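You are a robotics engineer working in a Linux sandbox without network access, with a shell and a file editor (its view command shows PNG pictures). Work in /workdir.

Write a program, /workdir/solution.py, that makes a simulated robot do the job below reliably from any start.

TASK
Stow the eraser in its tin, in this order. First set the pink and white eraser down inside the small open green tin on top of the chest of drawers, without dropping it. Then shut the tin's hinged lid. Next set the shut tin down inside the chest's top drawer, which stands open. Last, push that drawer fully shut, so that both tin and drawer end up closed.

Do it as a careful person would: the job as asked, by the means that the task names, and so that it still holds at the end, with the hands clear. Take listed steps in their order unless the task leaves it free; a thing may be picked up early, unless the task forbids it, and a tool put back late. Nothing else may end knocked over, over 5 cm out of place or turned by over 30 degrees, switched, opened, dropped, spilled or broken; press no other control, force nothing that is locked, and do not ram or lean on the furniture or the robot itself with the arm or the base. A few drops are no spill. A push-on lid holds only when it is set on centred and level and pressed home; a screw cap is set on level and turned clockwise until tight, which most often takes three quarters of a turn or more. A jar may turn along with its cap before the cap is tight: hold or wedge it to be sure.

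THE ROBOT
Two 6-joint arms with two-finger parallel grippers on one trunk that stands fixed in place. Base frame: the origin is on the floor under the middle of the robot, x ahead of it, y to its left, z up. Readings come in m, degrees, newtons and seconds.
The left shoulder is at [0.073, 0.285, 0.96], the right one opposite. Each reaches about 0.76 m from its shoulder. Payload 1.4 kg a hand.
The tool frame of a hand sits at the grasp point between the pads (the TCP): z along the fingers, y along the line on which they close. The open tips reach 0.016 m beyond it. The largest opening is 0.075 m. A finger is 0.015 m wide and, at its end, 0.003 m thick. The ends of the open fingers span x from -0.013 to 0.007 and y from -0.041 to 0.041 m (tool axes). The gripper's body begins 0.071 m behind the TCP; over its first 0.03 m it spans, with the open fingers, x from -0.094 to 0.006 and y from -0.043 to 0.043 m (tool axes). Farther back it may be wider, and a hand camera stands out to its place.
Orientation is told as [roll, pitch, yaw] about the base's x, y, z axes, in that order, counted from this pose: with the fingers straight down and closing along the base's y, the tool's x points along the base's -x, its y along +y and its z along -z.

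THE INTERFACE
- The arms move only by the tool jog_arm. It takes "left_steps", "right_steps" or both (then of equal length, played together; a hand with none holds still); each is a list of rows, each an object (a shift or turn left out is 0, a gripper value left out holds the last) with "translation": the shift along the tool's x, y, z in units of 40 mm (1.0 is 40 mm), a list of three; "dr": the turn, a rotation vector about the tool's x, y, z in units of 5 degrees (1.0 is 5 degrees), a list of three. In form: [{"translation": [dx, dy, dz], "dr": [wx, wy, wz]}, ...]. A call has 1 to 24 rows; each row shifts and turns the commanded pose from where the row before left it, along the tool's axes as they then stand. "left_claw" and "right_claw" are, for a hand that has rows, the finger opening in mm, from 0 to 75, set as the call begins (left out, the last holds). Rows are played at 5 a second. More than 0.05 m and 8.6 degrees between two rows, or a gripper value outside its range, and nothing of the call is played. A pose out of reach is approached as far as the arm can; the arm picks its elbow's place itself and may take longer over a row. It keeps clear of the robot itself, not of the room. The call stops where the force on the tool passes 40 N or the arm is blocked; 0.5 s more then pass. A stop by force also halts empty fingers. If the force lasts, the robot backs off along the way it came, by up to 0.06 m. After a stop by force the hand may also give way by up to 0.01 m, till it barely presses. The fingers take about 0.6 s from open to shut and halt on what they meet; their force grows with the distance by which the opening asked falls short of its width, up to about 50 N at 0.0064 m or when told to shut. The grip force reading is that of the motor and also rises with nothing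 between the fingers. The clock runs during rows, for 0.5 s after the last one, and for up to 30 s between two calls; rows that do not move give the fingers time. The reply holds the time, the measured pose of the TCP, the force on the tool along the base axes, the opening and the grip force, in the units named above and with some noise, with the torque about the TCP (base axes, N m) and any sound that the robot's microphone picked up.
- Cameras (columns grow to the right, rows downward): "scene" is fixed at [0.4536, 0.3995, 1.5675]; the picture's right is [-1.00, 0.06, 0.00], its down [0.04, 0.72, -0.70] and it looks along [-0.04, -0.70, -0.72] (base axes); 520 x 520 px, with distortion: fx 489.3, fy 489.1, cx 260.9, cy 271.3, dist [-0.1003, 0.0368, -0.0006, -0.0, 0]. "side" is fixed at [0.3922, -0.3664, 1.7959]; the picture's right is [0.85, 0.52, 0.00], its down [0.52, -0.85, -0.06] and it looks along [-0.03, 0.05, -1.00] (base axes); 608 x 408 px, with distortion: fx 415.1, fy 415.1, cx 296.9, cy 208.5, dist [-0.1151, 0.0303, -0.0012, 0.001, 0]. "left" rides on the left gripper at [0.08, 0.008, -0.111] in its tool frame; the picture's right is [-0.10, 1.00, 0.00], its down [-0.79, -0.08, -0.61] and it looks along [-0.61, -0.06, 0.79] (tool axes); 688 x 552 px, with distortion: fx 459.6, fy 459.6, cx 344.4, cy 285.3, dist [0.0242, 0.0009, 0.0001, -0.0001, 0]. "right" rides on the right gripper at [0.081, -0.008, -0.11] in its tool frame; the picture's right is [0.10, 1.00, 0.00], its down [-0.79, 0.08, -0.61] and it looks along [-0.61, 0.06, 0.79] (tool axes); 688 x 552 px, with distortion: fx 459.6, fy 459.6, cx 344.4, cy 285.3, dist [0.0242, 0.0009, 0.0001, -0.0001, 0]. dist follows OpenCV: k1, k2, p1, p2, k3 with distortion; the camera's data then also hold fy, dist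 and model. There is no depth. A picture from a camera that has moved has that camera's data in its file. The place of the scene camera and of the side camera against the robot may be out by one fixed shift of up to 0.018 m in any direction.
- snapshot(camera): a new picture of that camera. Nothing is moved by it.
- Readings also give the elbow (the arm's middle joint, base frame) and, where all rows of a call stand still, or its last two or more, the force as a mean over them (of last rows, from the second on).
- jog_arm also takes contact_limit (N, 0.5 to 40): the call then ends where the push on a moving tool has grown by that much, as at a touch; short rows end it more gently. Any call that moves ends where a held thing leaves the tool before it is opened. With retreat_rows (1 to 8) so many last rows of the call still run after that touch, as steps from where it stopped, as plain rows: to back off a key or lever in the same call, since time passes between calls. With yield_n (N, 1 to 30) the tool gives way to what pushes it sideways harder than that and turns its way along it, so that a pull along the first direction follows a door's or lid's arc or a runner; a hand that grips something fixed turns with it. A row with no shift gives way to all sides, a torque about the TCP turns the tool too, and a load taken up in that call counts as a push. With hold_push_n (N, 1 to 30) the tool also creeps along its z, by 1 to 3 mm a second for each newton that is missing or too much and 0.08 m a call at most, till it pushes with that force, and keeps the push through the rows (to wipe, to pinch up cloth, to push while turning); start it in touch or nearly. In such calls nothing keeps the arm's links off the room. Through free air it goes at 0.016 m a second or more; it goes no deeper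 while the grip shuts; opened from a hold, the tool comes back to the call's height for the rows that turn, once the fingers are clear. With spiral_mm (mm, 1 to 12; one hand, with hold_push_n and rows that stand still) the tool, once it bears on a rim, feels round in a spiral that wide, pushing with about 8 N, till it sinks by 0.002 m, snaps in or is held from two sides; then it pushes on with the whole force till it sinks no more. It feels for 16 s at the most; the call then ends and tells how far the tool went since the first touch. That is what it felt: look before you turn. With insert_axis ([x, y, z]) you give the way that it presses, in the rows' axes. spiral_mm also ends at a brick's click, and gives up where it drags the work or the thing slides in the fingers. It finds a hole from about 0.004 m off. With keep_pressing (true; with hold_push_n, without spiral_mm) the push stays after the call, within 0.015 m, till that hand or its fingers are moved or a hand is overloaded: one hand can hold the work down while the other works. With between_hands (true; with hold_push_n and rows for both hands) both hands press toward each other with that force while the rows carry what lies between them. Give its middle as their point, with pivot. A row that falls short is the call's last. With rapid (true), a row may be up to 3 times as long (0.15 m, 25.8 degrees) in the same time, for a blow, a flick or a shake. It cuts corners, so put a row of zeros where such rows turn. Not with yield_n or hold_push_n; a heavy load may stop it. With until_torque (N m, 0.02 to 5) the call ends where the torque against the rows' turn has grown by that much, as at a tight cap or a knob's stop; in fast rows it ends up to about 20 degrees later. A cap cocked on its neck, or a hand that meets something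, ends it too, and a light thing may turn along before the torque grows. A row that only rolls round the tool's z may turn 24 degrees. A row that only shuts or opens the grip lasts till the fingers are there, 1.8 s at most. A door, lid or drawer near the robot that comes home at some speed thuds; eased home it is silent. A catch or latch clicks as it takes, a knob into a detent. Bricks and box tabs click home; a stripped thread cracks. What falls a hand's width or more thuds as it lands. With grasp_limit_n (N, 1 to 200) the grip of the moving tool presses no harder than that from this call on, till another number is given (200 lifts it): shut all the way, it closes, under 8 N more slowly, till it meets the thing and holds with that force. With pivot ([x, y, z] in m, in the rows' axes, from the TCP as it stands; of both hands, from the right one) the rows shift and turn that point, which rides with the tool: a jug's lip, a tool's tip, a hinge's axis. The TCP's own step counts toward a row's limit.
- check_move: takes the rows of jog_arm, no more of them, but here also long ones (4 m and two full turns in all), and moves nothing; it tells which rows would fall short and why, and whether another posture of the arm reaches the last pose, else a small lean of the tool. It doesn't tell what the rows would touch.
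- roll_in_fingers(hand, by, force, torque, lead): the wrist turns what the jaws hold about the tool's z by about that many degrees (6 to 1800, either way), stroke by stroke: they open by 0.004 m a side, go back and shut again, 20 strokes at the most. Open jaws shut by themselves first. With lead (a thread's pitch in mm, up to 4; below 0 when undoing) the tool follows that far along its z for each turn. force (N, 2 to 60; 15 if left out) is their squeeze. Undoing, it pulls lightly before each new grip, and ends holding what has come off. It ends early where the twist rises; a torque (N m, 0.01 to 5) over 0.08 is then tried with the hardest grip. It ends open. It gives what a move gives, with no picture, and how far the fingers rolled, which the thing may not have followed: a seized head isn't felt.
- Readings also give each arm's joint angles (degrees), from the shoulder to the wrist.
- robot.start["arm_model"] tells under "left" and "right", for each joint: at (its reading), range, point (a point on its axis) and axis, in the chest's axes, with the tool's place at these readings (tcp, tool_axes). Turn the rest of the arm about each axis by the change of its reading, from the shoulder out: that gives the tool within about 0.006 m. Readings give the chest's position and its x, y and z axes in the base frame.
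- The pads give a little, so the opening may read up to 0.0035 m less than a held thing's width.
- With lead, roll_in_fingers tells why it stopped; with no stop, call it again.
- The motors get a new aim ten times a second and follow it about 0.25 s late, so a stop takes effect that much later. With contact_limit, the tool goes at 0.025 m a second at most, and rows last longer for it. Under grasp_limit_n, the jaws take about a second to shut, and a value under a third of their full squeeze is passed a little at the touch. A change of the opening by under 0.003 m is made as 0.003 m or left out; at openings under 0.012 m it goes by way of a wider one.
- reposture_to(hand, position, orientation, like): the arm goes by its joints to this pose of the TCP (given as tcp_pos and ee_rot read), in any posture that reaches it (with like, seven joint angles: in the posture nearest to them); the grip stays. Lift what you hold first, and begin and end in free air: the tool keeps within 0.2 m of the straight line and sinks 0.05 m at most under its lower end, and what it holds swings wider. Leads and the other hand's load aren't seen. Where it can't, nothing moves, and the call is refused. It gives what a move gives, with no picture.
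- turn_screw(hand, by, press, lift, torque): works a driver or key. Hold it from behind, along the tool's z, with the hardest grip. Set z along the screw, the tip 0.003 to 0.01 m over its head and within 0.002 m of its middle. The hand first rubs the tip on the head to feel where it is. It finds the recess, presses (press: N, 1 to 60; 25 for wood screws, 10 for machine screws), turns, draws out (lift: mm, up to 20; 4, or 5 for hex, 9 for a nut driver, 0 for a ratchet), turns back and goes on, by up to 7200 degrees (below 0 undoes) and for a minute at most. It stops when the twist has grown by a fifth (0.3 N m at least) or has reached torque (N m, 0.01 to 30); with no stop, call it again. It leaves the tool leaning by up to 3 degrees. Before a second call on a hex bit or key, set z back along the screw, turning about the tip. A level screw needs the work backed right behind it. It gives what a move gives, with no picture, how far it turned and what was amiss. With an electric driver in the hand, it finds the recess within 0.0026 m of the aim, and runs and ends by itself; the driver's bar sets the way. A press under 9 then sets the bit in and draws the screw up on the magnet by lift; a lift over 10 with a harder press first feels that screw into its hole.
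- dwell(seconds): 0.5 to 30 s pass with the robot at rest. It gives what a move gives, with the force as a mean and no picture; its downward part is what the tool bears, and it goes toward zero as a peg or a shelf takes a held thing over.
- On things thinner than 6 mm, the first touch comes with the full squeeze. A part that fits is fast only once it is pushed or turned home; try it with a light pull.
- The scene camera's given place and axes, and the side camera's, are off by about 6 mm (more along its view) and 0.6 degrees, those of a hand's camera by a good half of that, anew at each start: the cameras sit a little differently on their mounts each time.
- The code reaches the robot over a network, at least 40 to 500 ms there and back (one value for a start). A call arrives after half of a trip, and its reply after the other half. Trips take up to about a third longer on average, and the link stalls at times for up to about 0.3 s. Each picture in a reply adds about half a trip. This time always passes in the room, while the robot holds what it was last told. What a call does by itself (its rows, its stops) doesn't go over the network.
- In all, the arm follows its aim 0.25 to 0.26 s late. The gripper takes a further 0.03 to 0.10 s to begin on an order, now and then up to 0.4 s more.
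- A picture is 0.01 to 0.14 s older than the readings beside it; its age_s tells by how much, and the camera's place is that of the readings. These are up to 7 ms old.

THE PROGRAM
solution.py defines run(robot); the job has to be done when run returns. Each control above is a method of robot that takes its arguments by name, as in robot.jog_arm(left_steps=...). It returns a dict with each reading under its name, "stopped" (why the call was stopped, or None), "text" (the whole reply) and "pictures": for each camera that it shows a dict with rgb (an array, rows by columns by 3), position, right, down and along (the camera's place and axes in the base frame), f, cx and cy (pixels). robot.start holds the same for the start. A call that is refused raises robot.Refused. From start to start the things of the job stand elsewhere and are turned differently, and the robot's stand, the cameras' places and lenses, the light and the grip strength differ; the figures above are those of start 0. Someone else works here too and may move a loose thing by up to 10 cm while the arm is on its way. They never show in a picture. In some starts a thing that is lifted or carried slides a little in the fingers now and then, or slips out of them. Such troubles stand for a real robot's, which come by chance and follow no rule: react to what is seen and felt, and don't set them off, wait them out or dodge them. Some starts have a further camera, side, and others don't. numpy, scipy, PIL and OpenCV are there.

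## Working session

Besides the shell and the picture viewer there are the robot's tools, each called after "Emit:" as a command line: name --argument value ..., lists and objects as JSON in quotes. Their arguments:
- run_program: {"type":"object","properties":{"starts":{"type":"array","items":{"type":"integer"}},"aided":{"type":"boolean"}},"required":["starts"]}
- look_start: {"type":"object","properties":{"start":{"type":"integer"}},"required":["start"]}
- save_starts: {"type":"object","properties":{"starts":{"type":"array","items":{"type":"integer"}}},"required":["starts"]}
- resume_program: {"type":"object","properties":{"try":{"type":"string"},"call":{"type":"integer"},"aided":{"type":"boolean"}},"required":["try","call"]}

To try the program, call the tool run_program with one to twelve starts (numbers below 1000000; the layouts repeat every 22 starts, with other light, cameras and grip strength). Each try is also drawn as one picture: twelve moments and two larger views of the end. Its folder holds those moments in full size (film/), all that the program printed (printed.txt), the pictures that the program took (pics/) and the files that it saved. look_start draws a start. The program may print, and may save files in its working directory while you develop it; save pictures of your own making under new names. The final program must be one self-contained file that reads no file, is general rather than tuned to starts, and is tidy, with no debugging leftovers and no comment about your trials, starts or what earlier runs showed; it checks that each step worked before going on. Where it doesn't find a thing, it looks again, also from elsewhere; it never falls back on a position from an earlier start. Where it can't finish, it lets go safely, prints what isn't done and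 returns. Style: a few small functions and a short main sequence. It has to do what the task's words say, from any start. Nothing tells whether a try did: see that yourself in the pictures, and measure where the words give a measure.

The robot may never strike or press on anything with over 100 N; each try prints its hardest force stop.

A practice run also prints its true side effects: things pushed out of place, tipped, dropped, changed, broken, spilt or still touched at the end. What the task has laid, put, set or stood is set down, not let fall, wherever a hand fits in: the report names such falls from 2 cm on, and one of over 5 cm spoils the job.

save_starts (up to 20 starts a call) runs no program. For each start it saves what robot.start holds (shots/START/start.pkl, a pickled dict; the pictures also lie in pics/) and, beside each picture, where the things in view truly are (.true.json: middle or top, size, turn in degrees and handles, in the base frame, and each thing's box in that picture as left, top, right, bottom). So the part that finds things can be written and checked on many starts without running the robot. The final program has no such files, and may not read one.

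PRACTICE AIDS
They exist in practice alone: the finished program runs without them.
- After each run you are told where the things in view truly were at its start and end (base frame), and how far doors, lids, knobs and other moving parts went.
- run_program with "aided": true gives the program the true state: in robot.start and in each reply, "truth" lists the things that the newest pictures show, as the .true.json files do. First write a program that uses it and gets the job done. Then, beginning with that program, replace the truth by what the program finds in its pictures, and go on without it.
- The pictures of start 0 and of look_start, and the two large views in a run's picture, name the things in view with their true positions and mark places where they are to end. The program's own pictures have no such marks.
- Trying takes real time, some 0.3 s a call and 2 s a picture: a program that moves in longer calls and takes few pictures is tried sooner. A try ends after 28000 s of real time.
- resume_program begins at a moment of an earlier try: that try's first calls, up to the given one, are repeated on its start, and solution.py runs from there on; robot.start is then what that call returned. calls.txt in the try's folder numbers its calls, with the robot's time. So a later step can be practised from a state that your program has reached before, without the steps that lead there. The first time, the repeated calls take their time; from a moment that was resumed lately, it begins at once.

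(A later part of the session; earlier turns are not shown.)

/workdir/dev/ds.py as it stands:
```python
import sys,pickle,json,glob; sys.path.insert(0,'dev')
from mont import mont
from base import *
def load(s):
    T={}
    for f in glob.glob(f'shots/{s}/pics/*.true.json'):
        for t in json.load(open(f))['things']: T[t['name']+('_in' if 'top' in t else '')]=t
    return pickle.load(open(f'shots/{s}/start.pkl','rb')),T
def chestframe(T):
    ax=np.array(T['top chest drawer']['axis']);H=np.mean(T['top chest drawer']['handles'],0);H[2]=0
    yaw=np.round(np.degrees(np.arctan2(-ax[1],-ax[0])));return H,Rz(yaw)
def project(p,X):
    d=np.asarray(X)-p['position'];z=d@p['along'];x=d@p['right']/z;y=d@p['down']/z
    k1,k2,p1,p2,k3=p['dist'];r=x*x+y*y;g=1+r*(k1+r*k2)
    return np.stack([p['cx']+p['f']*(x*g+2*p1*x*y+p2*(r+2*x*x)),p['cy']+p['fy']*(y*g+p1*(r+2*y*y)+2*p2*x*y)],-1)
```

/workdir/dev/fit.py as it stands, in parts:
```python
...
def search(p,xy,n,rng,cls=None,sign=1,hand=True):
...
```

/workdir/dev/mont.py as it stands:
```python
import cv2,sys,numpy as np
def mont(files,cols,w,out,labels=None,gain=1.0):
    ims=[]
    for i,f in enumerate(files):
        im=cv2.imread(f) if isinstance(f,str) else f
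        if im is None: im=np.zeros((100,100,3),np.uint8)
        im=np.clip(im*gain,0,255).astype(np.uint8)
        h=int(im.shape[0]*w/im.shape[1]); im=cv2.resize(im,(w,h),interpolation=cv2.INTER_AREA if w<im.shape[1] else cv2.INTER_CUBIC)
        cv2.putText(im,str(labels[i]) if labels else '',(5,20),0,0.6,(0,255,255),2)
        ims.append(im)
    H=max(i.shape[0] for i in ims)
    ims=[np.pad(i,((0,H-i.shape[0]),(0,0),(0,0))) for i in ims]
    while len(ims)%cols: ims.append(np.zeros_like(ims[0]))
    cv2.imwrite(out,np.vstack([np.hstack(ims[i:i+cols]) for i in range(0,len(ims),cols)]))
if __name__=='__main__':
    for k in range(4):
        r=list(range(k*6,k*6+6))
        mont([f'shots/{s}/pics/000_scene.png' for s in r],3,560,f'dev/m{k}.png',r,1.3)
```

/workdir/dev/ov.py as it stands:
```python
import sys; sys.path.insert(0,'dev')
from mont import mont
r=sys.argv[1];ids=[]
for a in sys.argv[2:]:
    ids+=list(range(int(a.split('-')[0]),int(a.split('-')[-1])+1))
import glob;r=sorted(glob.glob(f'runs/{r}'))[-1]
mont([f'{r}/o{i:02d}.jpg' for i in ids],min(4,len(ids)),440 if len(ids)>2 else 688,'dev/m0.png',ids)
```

```bash
cd /workdir; for s in 8 9 12; do echo "== $s"; grep '^     tin' runs/008_start$s/log.txt | cat -n | sed -e 's/ mt .*vw/ vw/; s/ \+/ /g; s/0.0|0.0 0.0//g; s/open 0.1//' | sed -n 5,17p; done; python dev/ov.py 008_start8 7 8 9 10 11 12 13 14
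```

```text
== 8
 5	 tin [45.0 -110.1  162.4|103.5] er [50.7 -226.5  49.9|0.0] 723 dq [-0.7 0.1 0.1 2.2 1.8 3.7] vw [0.5 1.6 0.3]
 6	 tin [44.9 -110.0  162.4|103.1] er [50.7 -226.6  49.9|0.0] 722 dq [-0.4 -0.2 0.8 1.9 1.8 4. ] vw [ 0.2 -0.1 0.3]
 7	 tin [44.7 -110.5  162.4|103.3] er [52.7 -222.1  48.7|0.0] 722 dq [-0.2 -1.2 2.4 1.2 1.6 4.2] vw [-0.8 0.4 -2.2]
 8	 tin [44.7 -111.3  162.5|103.3] er [52.9 -222.5  48.8|0.0] 718 dq [ 0.2 -0.2 0.5 2.1 1.5 4.6] vw [ 1.9 -1.9 -3.5]
 9	 tin [44.8 -111.7  162.4|103.5] er [55.2 -219.6  49.0|0.0] 719 dq [ 0.3 0.1 -0.1 2.3 1.3 4.7] vw [-1.2 -0.4 -1.2]
 10	 tin [44.7 -111.6  162.4|103.5] er [51.5 -225.4  49.4|0.0] 719 dq [ 0.3 0.2 -0.3 2.3 1.3 4.7] vw [-0. -0.4 -0.5]
 11	 tin [44.7 -111.6  162.5|103.5] er [53.5 -221.9  49.3|0.0] 717 dq [ 0.4 0.4 -0.7 2.5 1.2 4.7] vw [ 0.5 -1.4 -1.9]
 12	 tin [44.7 -111.4  162.5|103.5] er [51.3 -227.3  49.2|0.0] 717 dq [ 0.4 0.3 -0.5 2.4 1.1 4.7] vw [ 0.5 0.8 -0.6]
 13	 tin [44.7 -112.0  162.5|103.7] er [52.2 -224.3  49.0|0.0] 716 dq [ 0.4 -0.2 0.3 2. 1. 4.7] vw [ 0.4 -0.6 -0.6]
 14	 tin [44.8 -112.2  162.5|103.8] er [55.3 -219.8  49.4|0.0] 715 dq [ 0.3 -0.2 0.3 2. 0.9 4.7] vw [-0.2 0.2 -0.1]
 15	 tin [44.7 -112.2  162.5|103.8] er [52.8 -224.3  49.4|0.0] 715 dq [ 0.3 -0.2 0.3 2. 0.9 4.6] vw [-0.2 -0.3 -0.5]
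 16	 tin [44.8 -112.2  162.5|103.8] er [53.4 -224.0  49.2|0.0] 716 dq [ 0.4 -0.2 0.2 2.1 0.9 4.7] vw [ 2.2 -1.3 -2.8]
 17	 tin [44.8 -112.5  162.5|104.0] er [50.6 -226.1  49.4|0.0] 715 dq [ 0.3 -0.2 0.2 1.9 0.8 4.6] vw [-0. 0.3 -0.5]
== 9
 5	 tin [66.4 -141.8  -70.9|105.3] er [156.4 -374.1  -54.9|0.0] 709 dq [ 0.8 -0.9 1.4 3. 1. 0.4] vw [0.1 0.5 0.8]
 6	 tin [66.4 -141.9  -71.0|105.3] er [156.5 -374.4  -54.7|0.0] 709 dq [ 0.2 -0.5 1.1 3.1 1. -0.1] vw [0.3 0.1 0.7]
 7	 tin [66.3 -142.5  -70.8|105.4] er [156.4 -375.6  -54.6|0.0] 710 dq [ 0.2 -0.3 0.9 3.3 1. -0.4] vw [ 0.8 -0.1 1. ]
 8	 tin [66.3 -142.5  -70.9|105.4] er [198.3 -328.8  -57.0|0.0] 710 dq [ 0.2 -0.4 1. 3.2 1. -0.3] vw [-0.2 -0.1 0.1]
 9	 tin [66.3 -142.6  -70.9|105.3] er [221.8 -306.2  -51.6|0.0] 710 dq [ 0.1 -0.4 1. 3.2 1. -0.3] vw [-0. -0.6 0. ]
 10	 tin [66.5 -143.6  -71.1|105.5] er [221.1 -306.0  -51.7|0.0] 705 dq [ 0.1 -0.1 0.6 3.6 0.9 -0.2] vw [-0.2 0.8 1.4]
 11	 tin [66.5 -143.4  -71.1|105.6] er [224.1 -310.7  -52.1|0.0] 706 dq [ 0.2 0.1 0.4 3.7 0.9 -0.1] vw [0.3 0.3 1.3]
 12	 tin [66.5 -143.5  -71.1|105.5] er [222.8 -306.3  -51.9|0.0] 706 dq [ 0.1 0.1 0.4 3.6 0.9 -0.1] vw [-0.1 -0.6 0.2]
 13	 tin [66.5 -143.8  -71.2|105.5] er [221.5 -306.2  -51.7|0.0] 704 dq [ 0.1 0.1 0.4 3.6 0.8 -0.1] vw [0.2 0. 0.9]
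 14	 tin [66.6 -143.8  -71.2|105.6] er [223.3 -311.0  -52.2|0.0] 704 dq [ 0.1 0.2 0.3 3.7 0.8 -0.1] vw [0.3 0.3 1.1]
 15	 tin [66.6 -143.8  -71.2|105.5] er [222.3 -306.6  -51.9|0.0] 704 dq [ 0.1 0.2 0.3 3.6 0.8 -0.1] vw [-0.1 -0.6 0. ]
 16	 tin [66.6 -144.1  -71.2|105.5] er [221.1 -306.4  -51.8|0.0] 702 dq [ 0.1 0.2 0.3 3.6 0.8 -0.1] vw [0. 0.1 0.6]
 17	 tin [66.6 -144.1  -71.3|105.5] er [223.6 -311.0  -52.3|0.0] 703 dq [ 0.1 0.3 0.2 3.7 0.8 -0.1] vw [0.3 0.3 1.1]
== 12
 5	 tin [111.5 -141.0  -32.8|105.6] er [205.0 -188.6  113.2|0.0] 708 dq [-0.6 0.3 -0.7 -0.4 -0.5 0.5] vw [ 0.5 0.6 -0.4]
 6	 tin [111.9 -141.5  -33.2|105.5] er [205.4 -189.8  112.7|0.0] 707 dq [-0.1 -1. 1.7 -1.7 -0.6 1.4] vw [ 0.8 0.3 -0.1]
 7	 tin [111.9 -142.1  -33.2|105.5] er [205.5 -190.3  112.6|0.0] 708 dq [-0.3 -0.2 0.4 -1.2 -0.6 1.1] vw [ 1. -0.9 0.5]
 8	 tin [111.8 -142.3  -33.2|105.5] er [205.4 -190.5  112.6|0.0] 708 dq [-0.4 -0.1 0.1 -1.1 -0.6 1. ] vw [-0.2 -0.6 -0.2]
 9	 tin [111.9 -142.4  -33.3|105.4] er [205.7 -190.8  112.5|0.0] 708 dq [-0.4 -0.3 0.5 -1.5 -0.7 1.2] vw [ 0.7 -1.4 0.2]
 10	 tin [111.9 -142.2  -33.4|105.5] er [204.3 -185.0  112.0|0.0] 708 dq [-0.5 -0.3 0.5 -1.4 -0.7 1.1] vw [ 1.2 0.3 -0.4]
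 11	 tin [111.9 -142.2  -33.4|105.6] er [206.6 -190.7  112.3|0.0] 708 dq [-0.5 -0.4 0.8 -1.6 -0.7 1.2] vw [ 0.7 1.3 -0.4]
 12	 tin [111.9 -142.5  -33.4|105.5] er [206.0 -190.8  112.4|0.0] 708 dq [-0.4 -0.4 0.7 -1.5 -0.8 1.2] vw [ 0.3 -0.4 -0.1]
 13	 tin [111.8 -142.5  -33.3|105.6] er [204.2 -185.6  111.8|0.0] 708 dq [-0.4 -0.4 0.7 -1.5 -0.8 1.2] vw [-1. -0.1 -0.1]
 14	 tin [111.8 -142.5  -33.4|105.6] er [206.4 -190.9  112.5|0.0] 708 dq [-0.4 -0.5 1. -1.6 -0.8 1.3] vw [ 0.8 1. -0.3]
 15	 tin [111.8 -142.8  -33.3|105.6] er [205.8 -191.0  112.6|0.0] 708 dq [-0.3 -0.5 0.9 -1.6 -0.9 1.3] vw [ 0.3 -0.7 -0.2]
 16	 tin [111.7 -142.8  -33.3|105.6] er [204.3 -185.8  112.4|0.0] 708 dq [-0.3 -0.5 0.9 -1.6 -0.9 1.3] vw [-0.9 0. -0.2]
```

View /workdir/dev/m0.png

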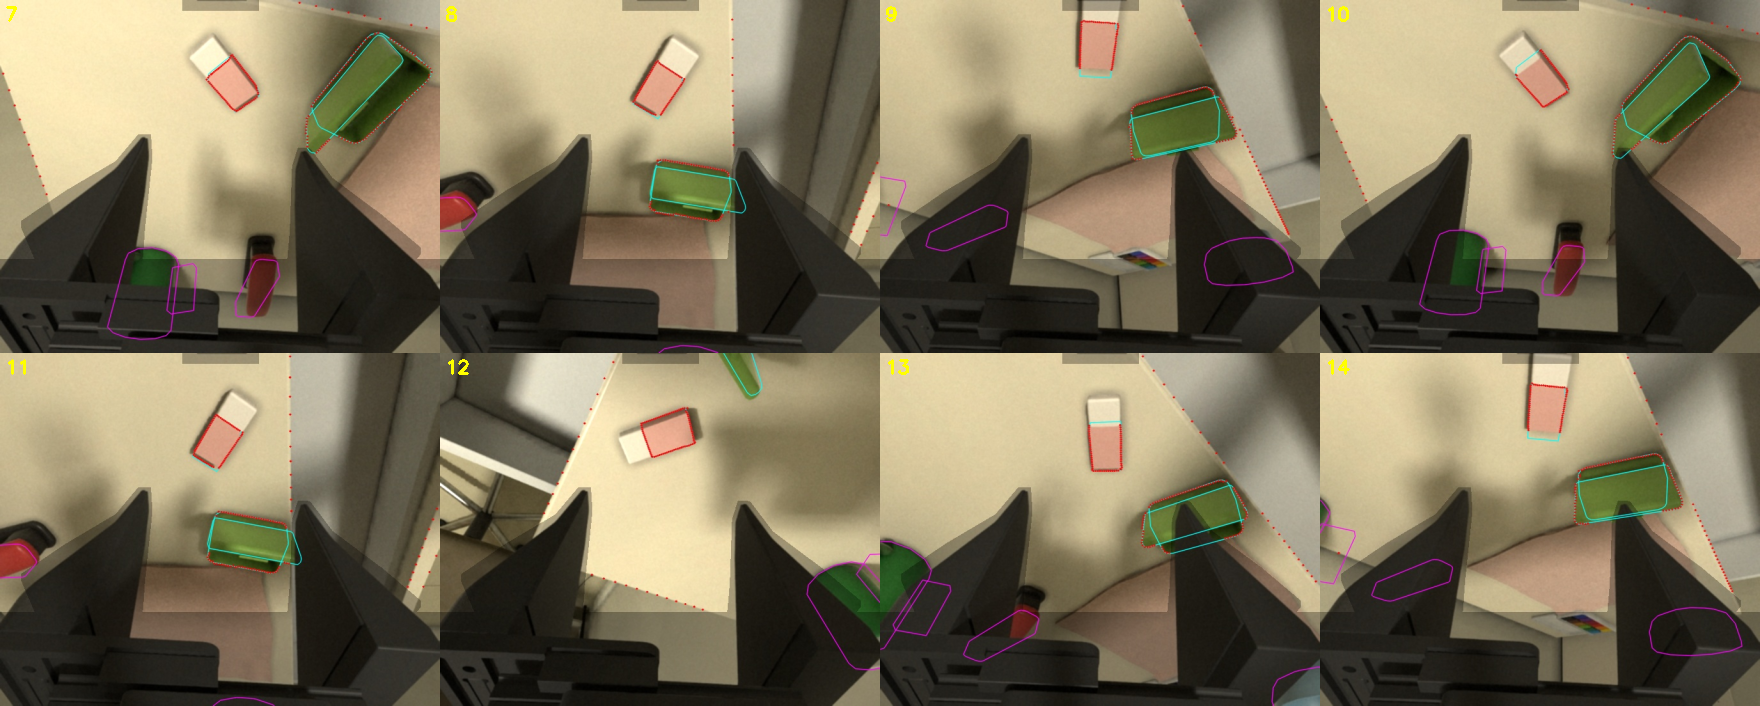

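```bash
cd /workdir; f(){ grep -v TRUE runs/008_start$1/log.txt | grep -v '^     tin' | sed -e 's/stow_eraser>//; s/ b \[.*//; s/find>look_at>//; s/ \+/ /g' | cut -c1-170; }; echo ==4; f 4 | sed -n '12,34p'; echo ==5; f 5 | grep -B6 -A5 STOPPED; echo; f 5 | tail -4
```

```text
==4
MOV grasp>travel t52 ok at [ 124.5 -237.7 129.3] [-0.3 -9.8 60.9] err [-0.3 -2. -0.7] F [3.5 1. 0.9] w 75.0 q [-23. 35. 67. 68. -4. -38.]
PIC 7 right grasp>look 12.9s seen ['eraser', 'tin'] steady ['tin'] [109, 37, 34, 50] t130/146 e60/62 c10/23 t1.01 e0.91 m0.00 s0.00 b0.00
GRIP stow_eraser (0.075,) w 75.0
MOV travel t60 ok at [ 119.3 -229.8 133.6] [ 0.4 -6.4 20.6] err [0.9 1.3 3.7] F [-4.9 -2.2 -2.1] w 75.0 q [-24. 39. 59. 72. 1. 1.]
PIC 8 right look 15.0s seen ['eraser', 'tin'] steady ['eraser', 'tin'] [23, 34, 31, 45] t96/102 e44/56 c0/1 t1.03 e0.98 m0.00 s0.53 b0.00
MOV grasp>travel t67 ok at [ 126.8 -234. 128.1] [-0. -9.8 61.2] err [ 0.3 -0.9 -2. ] F [10.7 4.3 2.5] w 75.0 q [-23. 36. 65. 68. -5. -38.]
PIC 9 right grasp>look 9.5s seen ['eraser', 'tin'] steady ['eraser', 'tin'] [14, 31, 31, 49] t132/145 e59/62 c16/25 t1.01 e0.92 m0.00 s0.00 b0.00
GRIP grasp (0.045,) w 45.0
MOV grasp>travel t74 ok at [ 126.8 -233.8 74.1] [ -0.4 -10.3 61.2] err [ 0.5 -1. 4.2] F [-3. -0.7 0.2] w 45.0 q [-24. 37. 76. 56. -5. -38.]
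PIC 10 right grasp>look 8.7s seen ['eraser', 'tin'] steady ['eraser', 'tin'] [21, 32, 35, 44] t53/53 e66/70 c14/15 t0.95 e0.91 m0.00 s0.00 b0.00
MOV grasp>travel t80 ok at [ 128.2 -231.6 43.6] [ 0.1 -9.9 60.5] err [ 2. 1. -0.4] F [0.6 0.9 1.8] w 45.0 q [-24. 40. 79. 51. -5. -38.]
MOV grasp>slide t81 ok at [ 127.3 -231.9 27.6] [ -0.2 -10.2 60.6] err [1.2 0.7 0.6] F [0.5 0.9 2. ] w 45.0 q [-23. 40. 81. 47. -5. -38.]
MOV grasp>slide t82 ok at [ 125.8 -232.7 19.1] [ 0.1 -10. 60.8] err [-0.3 -0.1 -0. ] F [-1.6 0.3 1.7] w 45.0 q [-24. 41. 82. 46. -5. -38.]
GRIP grasp (0,) w 21.2
 STOPPED stopped in row 3 (right hand): the held thing left the tool; the commanded pose is now the measured one
MOV grasp>slide t87 STOP at [ 123.9 -233.9 28.6] [ 0.2 -9.7 60.3] err [ -1.7 -1.2 -15.7] F [0.1 0.5 0.1] w 0.0 q [-24. 40. 82. 48. -5. -38.]
GRIP stow_eraser (0.075,) w 75.0
MOV travel t93 ok at [ -4.8 -9. 127.9] [ 0.6 -6.2 53.6] err [-1.4 2.1 -2.1] F [-5.3 -6.4 -2.9] w 75.0 q [ 9. 52. 38. 81. 1. 1.]
PIC 11 right look 1.2s seen ['chest'] steady ['chest'] [27, 25] e5/9 c36/40 t0.35 e0.00 m0.00 s0.00 b0.00
PIC 12 scene find>survey 7.0s seen ['chest', 'tin'] steady ['chest', 'tin'] [3, 21] t16/17 c137/141 t0.94 e0.00 m0.79 s0.79 b0.81
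PIC 13 side find>survey 4.2s seen ['chest', 'tin'] steady ['chest', 'tin'] [4, 22] t38/44 c137/142 t1.00 e0.00 m0.69 s0.68 b0.84
MOV travel t103 ok at [ 131.6 -251.9 128.3] [ 0.5 0.9 87.3] err [ 1.5 -1.9 -1.9] F [6.2 1.9 1.6] w 75.0 q [-22. 41. 58. 79. 2. -63.]
PIC 14 right look 5.6s seen ['tin'] steady ['tin'] [37, 38, 45, 46] t32/35 e1/2 c8/19 t0.78 e0.00 m0.00 s0.42 b0.00
==5
PIC 24 right stow_tin>look 0.9s seen ['tin'] steady ['tin'] [17, 26] t52/58 c0/0 t0.00 e0.00 m0.00 s0.00 b0.00
MOV stow_tin>slide t203 ok at [-64.3 -56.6 -42.8] [ 0.1 -0. 90.1] err [-0.3 -0.6 1.2] F [-0.3 0. 1.6] w 49.7 q [ 4. 25. 131. 22. -1. -38.]
PIC 25 right stow_tin>look 0.2s seen ['tin'] steady ['tin'] [8, 24] t45/52 c0/0 t0.00 e0.00 m0.00 s0.00 b0.00
MOV stow_tin>slide t205 ok at [ -65. -55.3 -113.5] [ 0.1 -0.2 89.1] err [-0.9 0.8 -1.5] F [-1.9 0.4 0.4] w 49.7 q [ 4. 40. 131. 7. -1. -37.]
MOV stow_tin>slide t207 ok at [ -63.6 -56.7 -125.2] [-0. 0.4 90.4] err [ 0.4 -0.7 0.6] F [-2.2 -1.2 1.6] w 49.7 q [ 4. 43. 130. 5. -1. -38.]
GRIP stow_tin>release (0.058,) w 57.6
 STOPPED stopped in row 7 (right hand): the force on the tool passed its limit at 43 N (the readings are from after the stop); the commanded pose is now the measured one
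MOV stow_tin>slide t211 STOP at [-66.9 -52.5 -96.5] [ 1.7 -1.9 90.3] err [ -1.9 4.5 -141. ] F [ 0.3 -1.1 -1.9] w 57.6 q [ 4. 36. 132. 10. -4. -38.]
PIC 26 right stow_tin>look 0.3s seen ['tin'] steady ['tin'] [10, 29] t62/66 c0/0 t0.95 e0.00 m0.00 s0.00 b0.00
GRIP shut_drawer (0,) w 0.0

 STOPPED stopped in row 7 (right hand): the force on the tool passed its limit at 43 N (the readings are from after the stop); the commanded pose is now the measured one
MOV stow_tin>slide t211 STOP at [-66.9 -52.5 -96.5] [ 1.7 -1.9 90.3] err [ -1.9 4.5 -141. ] F [ 0.3 -1.1 -1.9] w 57.6 q [ 4. 36. 132. 10. -4. -38.]
PIC 26 right stow_tin>look 0.3s seen ['tin'] steady ['tin'] [10, 29] t62/66 c0/0 t0.95 e0.00 m0.00 s0.00 b0.00
GRIP shut_drawer (0,) w 0.0
```

```bash
cd /workdir; python - <<'E'
import pickle
R=pickle.load(open('runs/008_start5/rec.pkl','rb'))
for i,(n,k,r) in enumerate(R):
    if r.get('stopped'): print(i,r['text'][:900])
E
cat runs/008_start5/printed.txt | tail -3; ls runs/008_start5/film; python dev/ov.py 008_start5 23-26
```

```text
85 clock: 210.6
left_tcp_pos: [0.4282, 0.3036, 0.987]
left_ee_rot: [0.7, -0.9, 0.0]
left_ft_force: [0.0, -0.5, -1.3]
left_torque: [-0.02, -0.01, 0.03]
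left_gripper_width: 0.075
left_grip_force: 0.2
left_joint angles: [-0.2, 32.0, 0.0, 61.7, 85.4, 90.7, -0.2]
left_elbow: [0.2198, 0.3011, 1.1839]
right_tcp_pos: [0.3225, -0.3002, 0.7055]
right_ee_rot: [1.4, -4.2, 42.1]
right_ft_force: [-0.6, -1.0, -1.9]
right_torque: [0.1, -0.05, 0.03]
right_gripper_width: 0.0576
right_grip_force: 0.1
right_joint angles: [3.6, 35.8, 0.0, 131.6, 10.2, 86.3, -38.6]
right_elbow: [0.234, -0.2891, 1.1742]
right joints allow a turn about the tool's z of: [170.0, -80.0]
chest position: [0.0002, -0.0001, 0.96]
chest axes: [[1.0, 0.0, 0.0], [0.0, 1.0, 0.0], [0.0, 0.0, 1.0]]
stops so far: 1, the hardest at 43 N
stopped in row 7 (right hand): the force on the tool passed its limit at 43 N (the readings are from after the
Not done: the way is blocked
00_0s.png
01_28s.png
02_48s.png
03_64s.png
04_86s.png
05_106s.png
06_123s.png
07_139s.png
08_142s.png
09_156s.png
10_198s.png
11_215s.png
```

View /workdir/dev/m0.png

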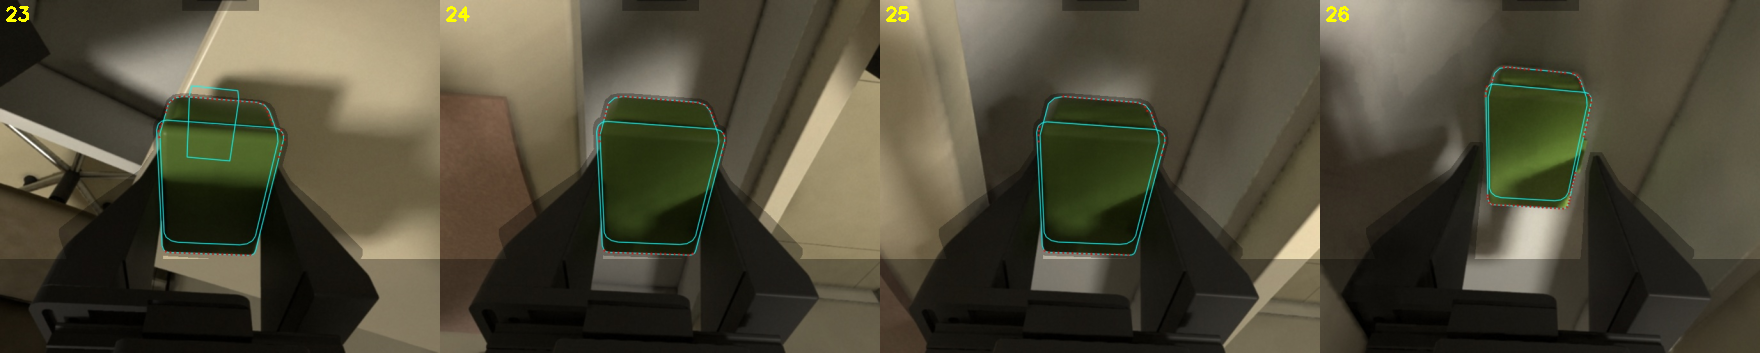

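View /workdir/runs/008_start5/film.png

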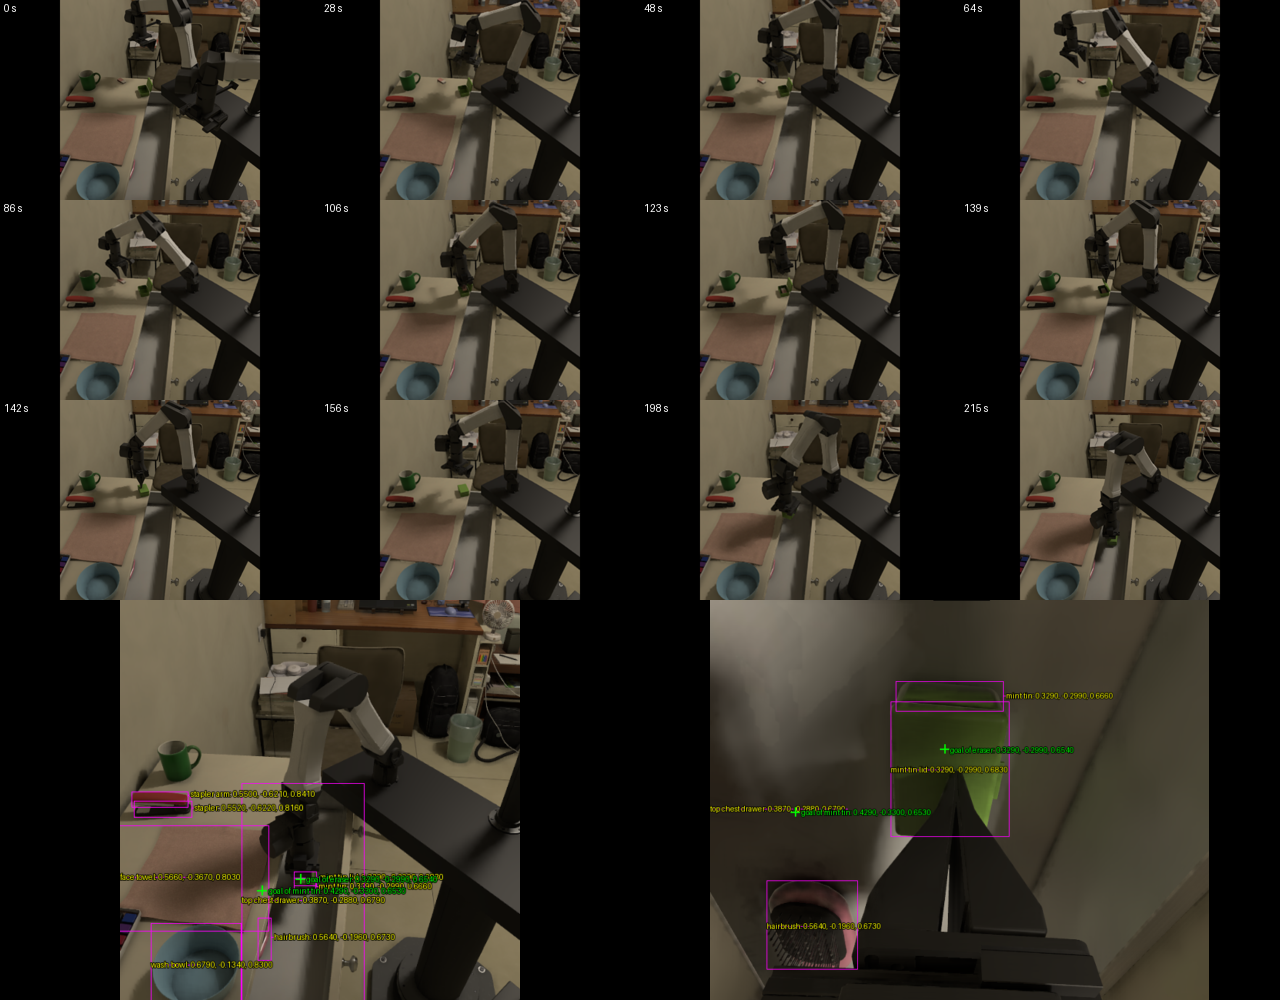

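```bash
cd /workdir; export OMP_NUM_THREADS=1; cat > dev/tr.py <<'E'
import sys,pickle,glob,re; sys.path.insert(0,'dev')
import ds, numpy as np
np.set_printoptions(precision=1,suppress=True,linewidth=200)
def chest(s):
    d,T=ds.load(s%22);H,R=ds.chestframe(T);return H+R@[.182,0,.8],R,np.degrees(np.arctan2(R[1,0],R[0,0]))
def truths(run):
    s=int(run.rstrip('/').split('start')[-1]);org,R,yaw=chest(s);out=[]
    for n,k,r in pickle.load(open(run+'/rec.pkl','rb')):
        if n=='snapshot' and 'truth' in r:
            tr=r['truth'];tr=tr.get('things',tr) if isinstance(tr,dict) else tr
            out.append((k['camera'],{t['name']:np.r_[(np.array(t['centre'])-org)@R*1e3,t.get('yaw',0)-yaw] for t in tr if 'centre' in t and 'top' not in t}))
    return out
if __name__=='__main__':
  for run in sorted(glob.glob('runs/'+sys.argv[1])):
    t=[o['mint tin'] for c,o in truths(run) if 'mint tin' in o]
    L=[l for l in open(run+'/log.txt')]
    e=[l.split(' er ')[0] for l in L if l.startswith('     tin')]
    print(run,t[-1],e[-1].strip(),[re.search(r'c\d+/\d+',l).group() for l in L if l.startswith('PIC') and 'stow_tin>look' in l])
E
python dev/tr.py '008_start*'
```

```text
runs/008_start0 [ 106.9 -102.9 -134.    90. ] tin [-65.6 -100.0 -147.3|0.0 0.0 90.2|0.0] ['c0/0', 'c14/21', 'c6/10', 'c22/22']
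runs/008_start1 [  45. -210.   13.  166.] tin [44.8 -211.2 0.0|0.0 0.0 165.9|104.0] []
runs/008_start10 [ -65.  -99. -134.   91.] tin [-64.8 -98.5 -146.4|0.0 0.0 90.9|0.0] ['c7/7', 'c17/18', 'c7/9', 'c15/15']
runs/008_start11 [ -59.3 -100.8 -134.   -90. ] tin [-61.4 -96.8 -149.8|0.0 0.0 -90.1|0.0] ['c0/0', 'c9/10', 'c4/4', 'c10/17']
runs/008_start12 [ 112.2 -141.4   13.   -33. ] tin [111.7 -142.8 0.0|0.0 0.0 -33.3|105.6] []
runs/008_start2 [ -62.9 -100.1 -134.    90. ] tin [-63.8 -96.3 -149.2|0.0 0.0 89.9|0.0] ['c0/0', 'c15/20', 'c1/10', 'c20/20']
runs/008_start4 [ 174.4 -114.6   13.     5. ] tin [176.7 -113.5 0.0|0.0 0.0 5.7|104.0] []
runs/008_start5 [ -44.1  -48.8 -134.   -88. ] tin [-65.5 -49.8 -150.1|0.0 0.0 -90.0|0.0] ['c0/0', 'c0/0', 'c0/0', 'c0/0']
runs/008_start6 [ 105.8  -98.3 -134.   -91. ] tin [-66.6 -95.3 -148.6|0.0 0.0 -91.0|0.0] ['c0/0', 'c18/23', 'c5/5', 'c22/22']
runs/008_start7 [ -64. -101. -134.  -89.] tin [-64.0 -102.7 -147.9|0.0 0.0 -88.8|0.0] ['c17/19', 'c7/9', 'c3/7', 'c7/9']
runs/008_start8 [  45. -113.   13.  163.] tin [44.9 -112.7 0.0|0.0 0.0 162.5|104.1] []
runs/008_start9 [  66.5 -143.2   13.   -71. ] tin [66.6 -144.1 0.0|0.0 0.0 -71.3|105.5] []
```

```bash
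cd /workdir; export OMP_NUM_THREADS=1; paste <(grep '^PIC' runs/008_start5/log.txt | sed -e "s/ seen .*steady//; s/ t[01]\.[0-9][0-9] e.*//; s/find>look_at>//; s/[0-9.]*s \[/[/; s/'//g" | cut -c5-110) <(grep '^     tin' runs/008_start5/log.txt | sed -e 's/ er .*open/ open/; s/ \+/ /g; s/0.0|0.0 0.0//g; s/ mt.*//') | cut -c1-210; python - <<'E'
import sys; sys.path.insert(0,'dev')
from tr import *
print(chest(5)); t=truths('runs/008_start5'); print(t[0]);print(t[-5])
E
```

```text
1 scene start [chest, eraser, tin] [6, 26, 26, 46] t39/47 e12/16 c99/121	 tin [30.7 -260.5  115.1|104.2] open 0.1717 dq [0. 0. 0. 0. 0. 0.]
2 side start [chest, eraser, tin] [14, 27, 31, 44] t25/27 e10/13 c148/154	 tin [28.9 -260.6  115.5|101.5] open 0.1713 dq [0. 0. 0. 0. 0. 0.]
3 right start>look [finger] [76, 43] t110/128 f106/118	 tin [-33.2 -290.1  110.2|87.2] open 0.1713 dq [0.1 2.3 2.8 6.4 5.8 0.6]
4 right start>look [] [110, 49] t62/93	 tin [3.0 -292.3  108.9|94.9] open 0.1713 dq [ 0.1 7.2 -4.6 6.7 4.6 0.8]
5 right start>look [tin] [63, 78] t91/143 c16/16	 tin [8.7 -261.3  110.8|99.6] open 0.1712 dq [-0.7 4.5 -3.7 3.9 3.1 -2. ]
6 right start>look [] [320, 267, 63, 62] t104/122 e52/54 c2/8	 tin [6.9 -256.1  112.4|100.2] open 0.1710 dq [ 0. 2.8 -2.4 3. 2.6 -2.3]
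7 right start>look [tin] [64, 44, 43, 53] t113/137 e33/34 c9/9	 tin [6.5 -257.6  112.0|101.0] open 0.1710 dq [ 0.2 2.2 -1.9 2.9 2.3 -2.1]
8 right start>look [tin] [29, 36] t110/139 c0/0	 tin [6.1 -257.8  112.2|101.8] open 0.1709 dq [-0.3 2. -1.6 2.9 2.1 -2.8]
9 right stow_eraser>look [] [27, 23] e55/59 c2/8	 tin [6.1 -257.8  112.2|101.8] open 0.1709 dq [-0.2 2.1 -1.7 2.9 2.1 -2.7]
10 right stow_eraser>look [eraser, tin] [20, 33, 39, 49] t33/44 e83/84 c0/0	 tin [5.3 -257.7  112.6|102.3] open 0.1707 dq [-0.5 1.6 -1.3 2.4 2. -3.6]
11 right stow_eraser>grasp>look [eraser] [3, 22] e59/59 c4/8	 tin [5.3 -257.6  112.7|102.3] open 0.1707 dq [-0.4 1.6 -1.3 2.5 2. -3.6]
12 right stow_eraser>grasp>look [eraser] [22, 25] e68/69 c4/11	 tin [4.9 -257.2  112.8|102.6] open 0.1706 dq [-0.3 1.4 -1.1 2.3 1.8 -3.6]
13 right stow_eraser>look [] [4, 23] e16/16 c8/8	 tin [4.8 -257.5  112.9|102.7] open 0.1705 dq [-0.3 1.3 -1. 2.2 1.8 -3.7]
14 right stow_eraser>look [tin] [12, 30, 32, 50] t127/132 e16/16 c0/2	 tin [4.6 -257.7  113.0|102.9] open 0.1704 dq [-0.4 1.2 -0.9 2.2 1.6 -3.9]
15 right stow_eraser>look [tin] [11, 30, 31, 50] t127/132 e16/16 c0/0	 tin [4.5 -257.7  113.0|102.9] open 0.1704 dq [-0.3 1.2 -0.9 2.2 1.5 -3.9]
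16 right stow_eraser>look [tin] [181, 194, 35, 49] t107/111 e15/15 c1/5	 tin [4.4 -257.9  113.0|103.1] open 0.1703 dq [-0.2 1.2 -0.9 2.1 1.3 -3.9]
17 right stow_eraser>look [eraser] [34, 32, 54, 51] t169/178 e58/60 c1/2	 tin [3.3 -258.7  112.2|104.4] open 0.1702 dq [-0.3 1.2 -0.9 2. 1.2 -3.9]
18 right shut_lid>look [eraser] [10, 23] e44/48 c4/5	 tin [3.3 -260.7  112.1|104.4] open 0.1702 dq [-0.3 1.1 -0.8 2. 1.2 -3.9]
19 right shut_lid>look [tin] [6, 25] t78/81 c6/6	 tin [3.6 -259.0  113.1|1.0] open 0.1702 dq [-0.3 1.1 -0.8 2. 1.3 -3.9]
20 right shut_lid>look [tin] [9, 26] t80/90 c0/0	 tin [3.8 -259.1  113.0|-0.1] open 0.1702 dq [-0.2 1.1 -0.8 1.9 1.2 -3.9]
21 right stow_tin>grasp>look [tin] [5, 22] t41/45 c11/11	 tin [3.7 -259.5  113.0|-0.6] open 0.1701 dq [-0.2 1.1 -0.7 1.9 1.2 -3.9]
22 right stow_tin>grasp>look [tin] [9, 25] t45/54 c3/4	 tin [4.0 -259.7  113.1|-1.1] open 0.1701 dq [-0.2 1. -0.7 1.8 1.2 -3.9]
23 right stow_tin>look [tin] [7, 26] t48/58 c0/0	 tin [6.3 -0.7 -22.5|1.6 0.1 180.4|0.0] open 0.1701 dq [-0.2 1. -0.7 1.8 1.2 -4. ]
24 right stow_tin>look [tin] [17, 26] t52/58 c0/0	 tin [5.8 -0.6 -21.9|1.7 -0.9 180.3|0.0] open 0.1701 dq [-0.2 1. -0.7 1.8 1.2 -3.9]
25 right stow_tin>look [tin] [8, 24] t45/52 c0/0	 tin [5.6 -0.6 -21.8|1.8 -1.2 180.2|0.0] open 0.1701 dq [-0.2 1. -0.7 1.8 1.2 -3.9]
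26 right stow_tin>look [tin] [10, 29] t62/66 c0/0	 tin [-65.5 -49.8 -150.1|0.0 0.0 -90.0|0.0] open 0.1701 dq [-0.3 0.8 -0.5 1.8 1.3 -4. ]
(array([ 0.4, -0.3,  0.8]), array([[ 0.7,  0.7,  0. ],
       [-0.7,  0.7, -0. ],
       [-0. ,  0. ,  1. ]]), np.float64(-45.00000000000001))
('right', {'eraser': array([ 180.7, -354.3,    6. ,  -37. ]), 'mint tin lid': array([  -1.7, -273.7,   49. ,   45. ]), 'mint tin': array([  30.8, -259.5,   13. ,  115. ]), 'top chest drawer': array([ -10.9,    0. , -121. ,   45. ]), 'mug': array([ 341.3, -289.9,   47. ,  210. ]), 'stapler': array([ 342. , -119.5,   16. ,  190. ]), 'stapler arm': array([ 339.8, -120.2,   41. ,   45. ]), 'face towel': array([171.6,  70.7,   3. ,  45. ])})
('right', {'eraser': array([  27.3, -258.8,   35. ,  113. ]), 'mint tin lid': array([  29.4, -260.9,   56. ,   45. ]), 'mint tin': array([  29.4, -260.9,   38. ,  114. ]), 'top chest drawer': array([ -10.9,    0. , -121. ,   45. ]), 'mug': array([ 341.3, -289.9,   47. ,  210. ]), 'stapler': array([ 342. , -119.5,   16. ,  190. ]), 'stapler arm': array([ 339.8, -120.2,   41. ,   45. ]), 'face towel': array([171.6,  70.7,   3. ,  45. ])})
```

```bash
cd /workdir; python dev/ov.py 008_start5 3-10
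```

```text
(no output)
```

View /workdir/dev/m0.png

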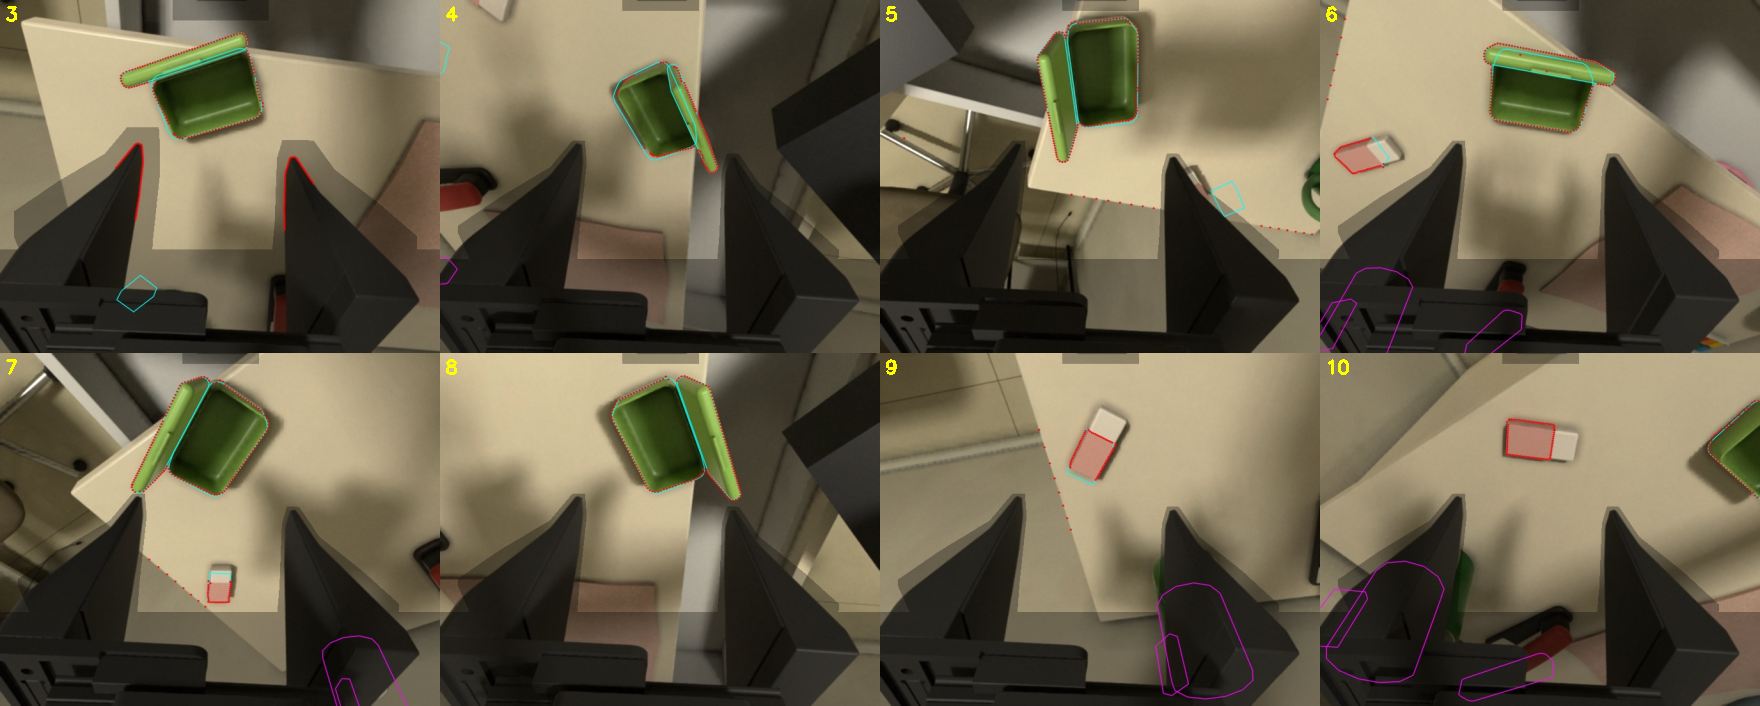

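```bash
cd /workdir; python - <<'E'
import sys,re; sys.path.insert(0,'dev')
from mont import mont
fs=[];lab=[]
for s in (0,2,5,6,7,10,11):
    ids=[int(l.split()[1]) for l in open(f'runs/008_start{s}/log.txt') if l.startswith('PIC') and 'stow_eraser>look' in l]
    for i in (ids[1],ids[3]) if s!=5 else (ids[1],ids[3],ids[4],ids[4]+1):
        fs.append(f'runs/008_start{s}/o{i:02d}.jpg');lab.append(f'{s}:{i}')
mont(fs,4,440,'dev/m0.png',lab)
E
for s in 0 2 6 7 10 11; do grep -A1 'PIC.*stow_eraser>look' runs/008_start$s/log.txt | grep -o ' er \[[^]]*\]' | tr '\n' ' '; echo; done
```

```text
 er [7.6 0.3 -21.6|0.2 -1.0 179.7|0.0]  er [7.8 0.2 -21.5|0.5 0.9 179.6|0.0]  er [7.9 0.2 -21.5|0.7 1.9 179.5|0.0]  er [10.4 0.3 -26.0|0.8 -8.2 179.6|0.0]  er [197.8 -193.9 1.8|0.0 0.0 -130.9|0.0] 
 er [4.9 0.3 -24.2|0.3 -6.5 -180.4|0.0]  er [5.2 0.4 -24.5|0.3 -5.9 -180.3|0.0]  er [5.4 0.4 -24.6|0.3 -5.6 -180.3|0.0]  er [14.6 0.4 -20.5|0.3 4.5 -180.3|0.0]  er [148.8 -210.4 6.2|0.0 0.0 -153.7|0.0] 
 er [2.9 0.0 -21.5|0.2 10.7 -0.1|0.0]  er [2.8 0.0 -21.6|0.3 10.7 -0.1|0.0]  er [2.8 0.0 -21.6|0.3 10.7 -0.1|0.0]  er [2.8 0.0 -21.6|0.4 10.7 -0.1|0.0]  er [137.4 -200.5 5.3|0.0 0.0 -6.9|0.0] 
 er [5.5 0.2 -27.7|-2.1 -16.5 -180.7|0.0]  er [5.5 0.3 -27.7|-2.5 -16.5 -180.5|0.0]  er [5.6 0.3 -27.7|-2.7 -16.4 -180.3|0.0]  er [12.7 0.3 -22.8|-2.7 -18.6 -180.3|0.0]  er [20.7 -202.5 7.7|0.0 0.0 179.0|0.0] 
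 er [10.6 0.3 -24.0|0.3 -2.0 180.0|0.0]  er [10.1 0.2 -23.6|0.4 -3.0 179.9|0.0]  er [10.0 0.2 -23.4|0.3 -3.3 179.8|0.0]  er [13.1 0.2 -18.7|0.3 -13.2 179.9|0.0]  er [53.1 -174.0 7.4|0.0 0.0 -170.4|0.0] 
 er [8.3 0.1 -20.7|1.1 3.0 179.8|0.0]  er [8.2 0.0 -20.3|1.3 4.1 179.9|0.0]  er [8.0 -0.1 -19.8|1.5 5.5 179.9|0.0]  er [8.0 -0.2 -19.6|1.7 6.2 179.8|0.0]  er [152.0 -116.0 7.2|0.0 0.0 -150.4|0.0] 
```

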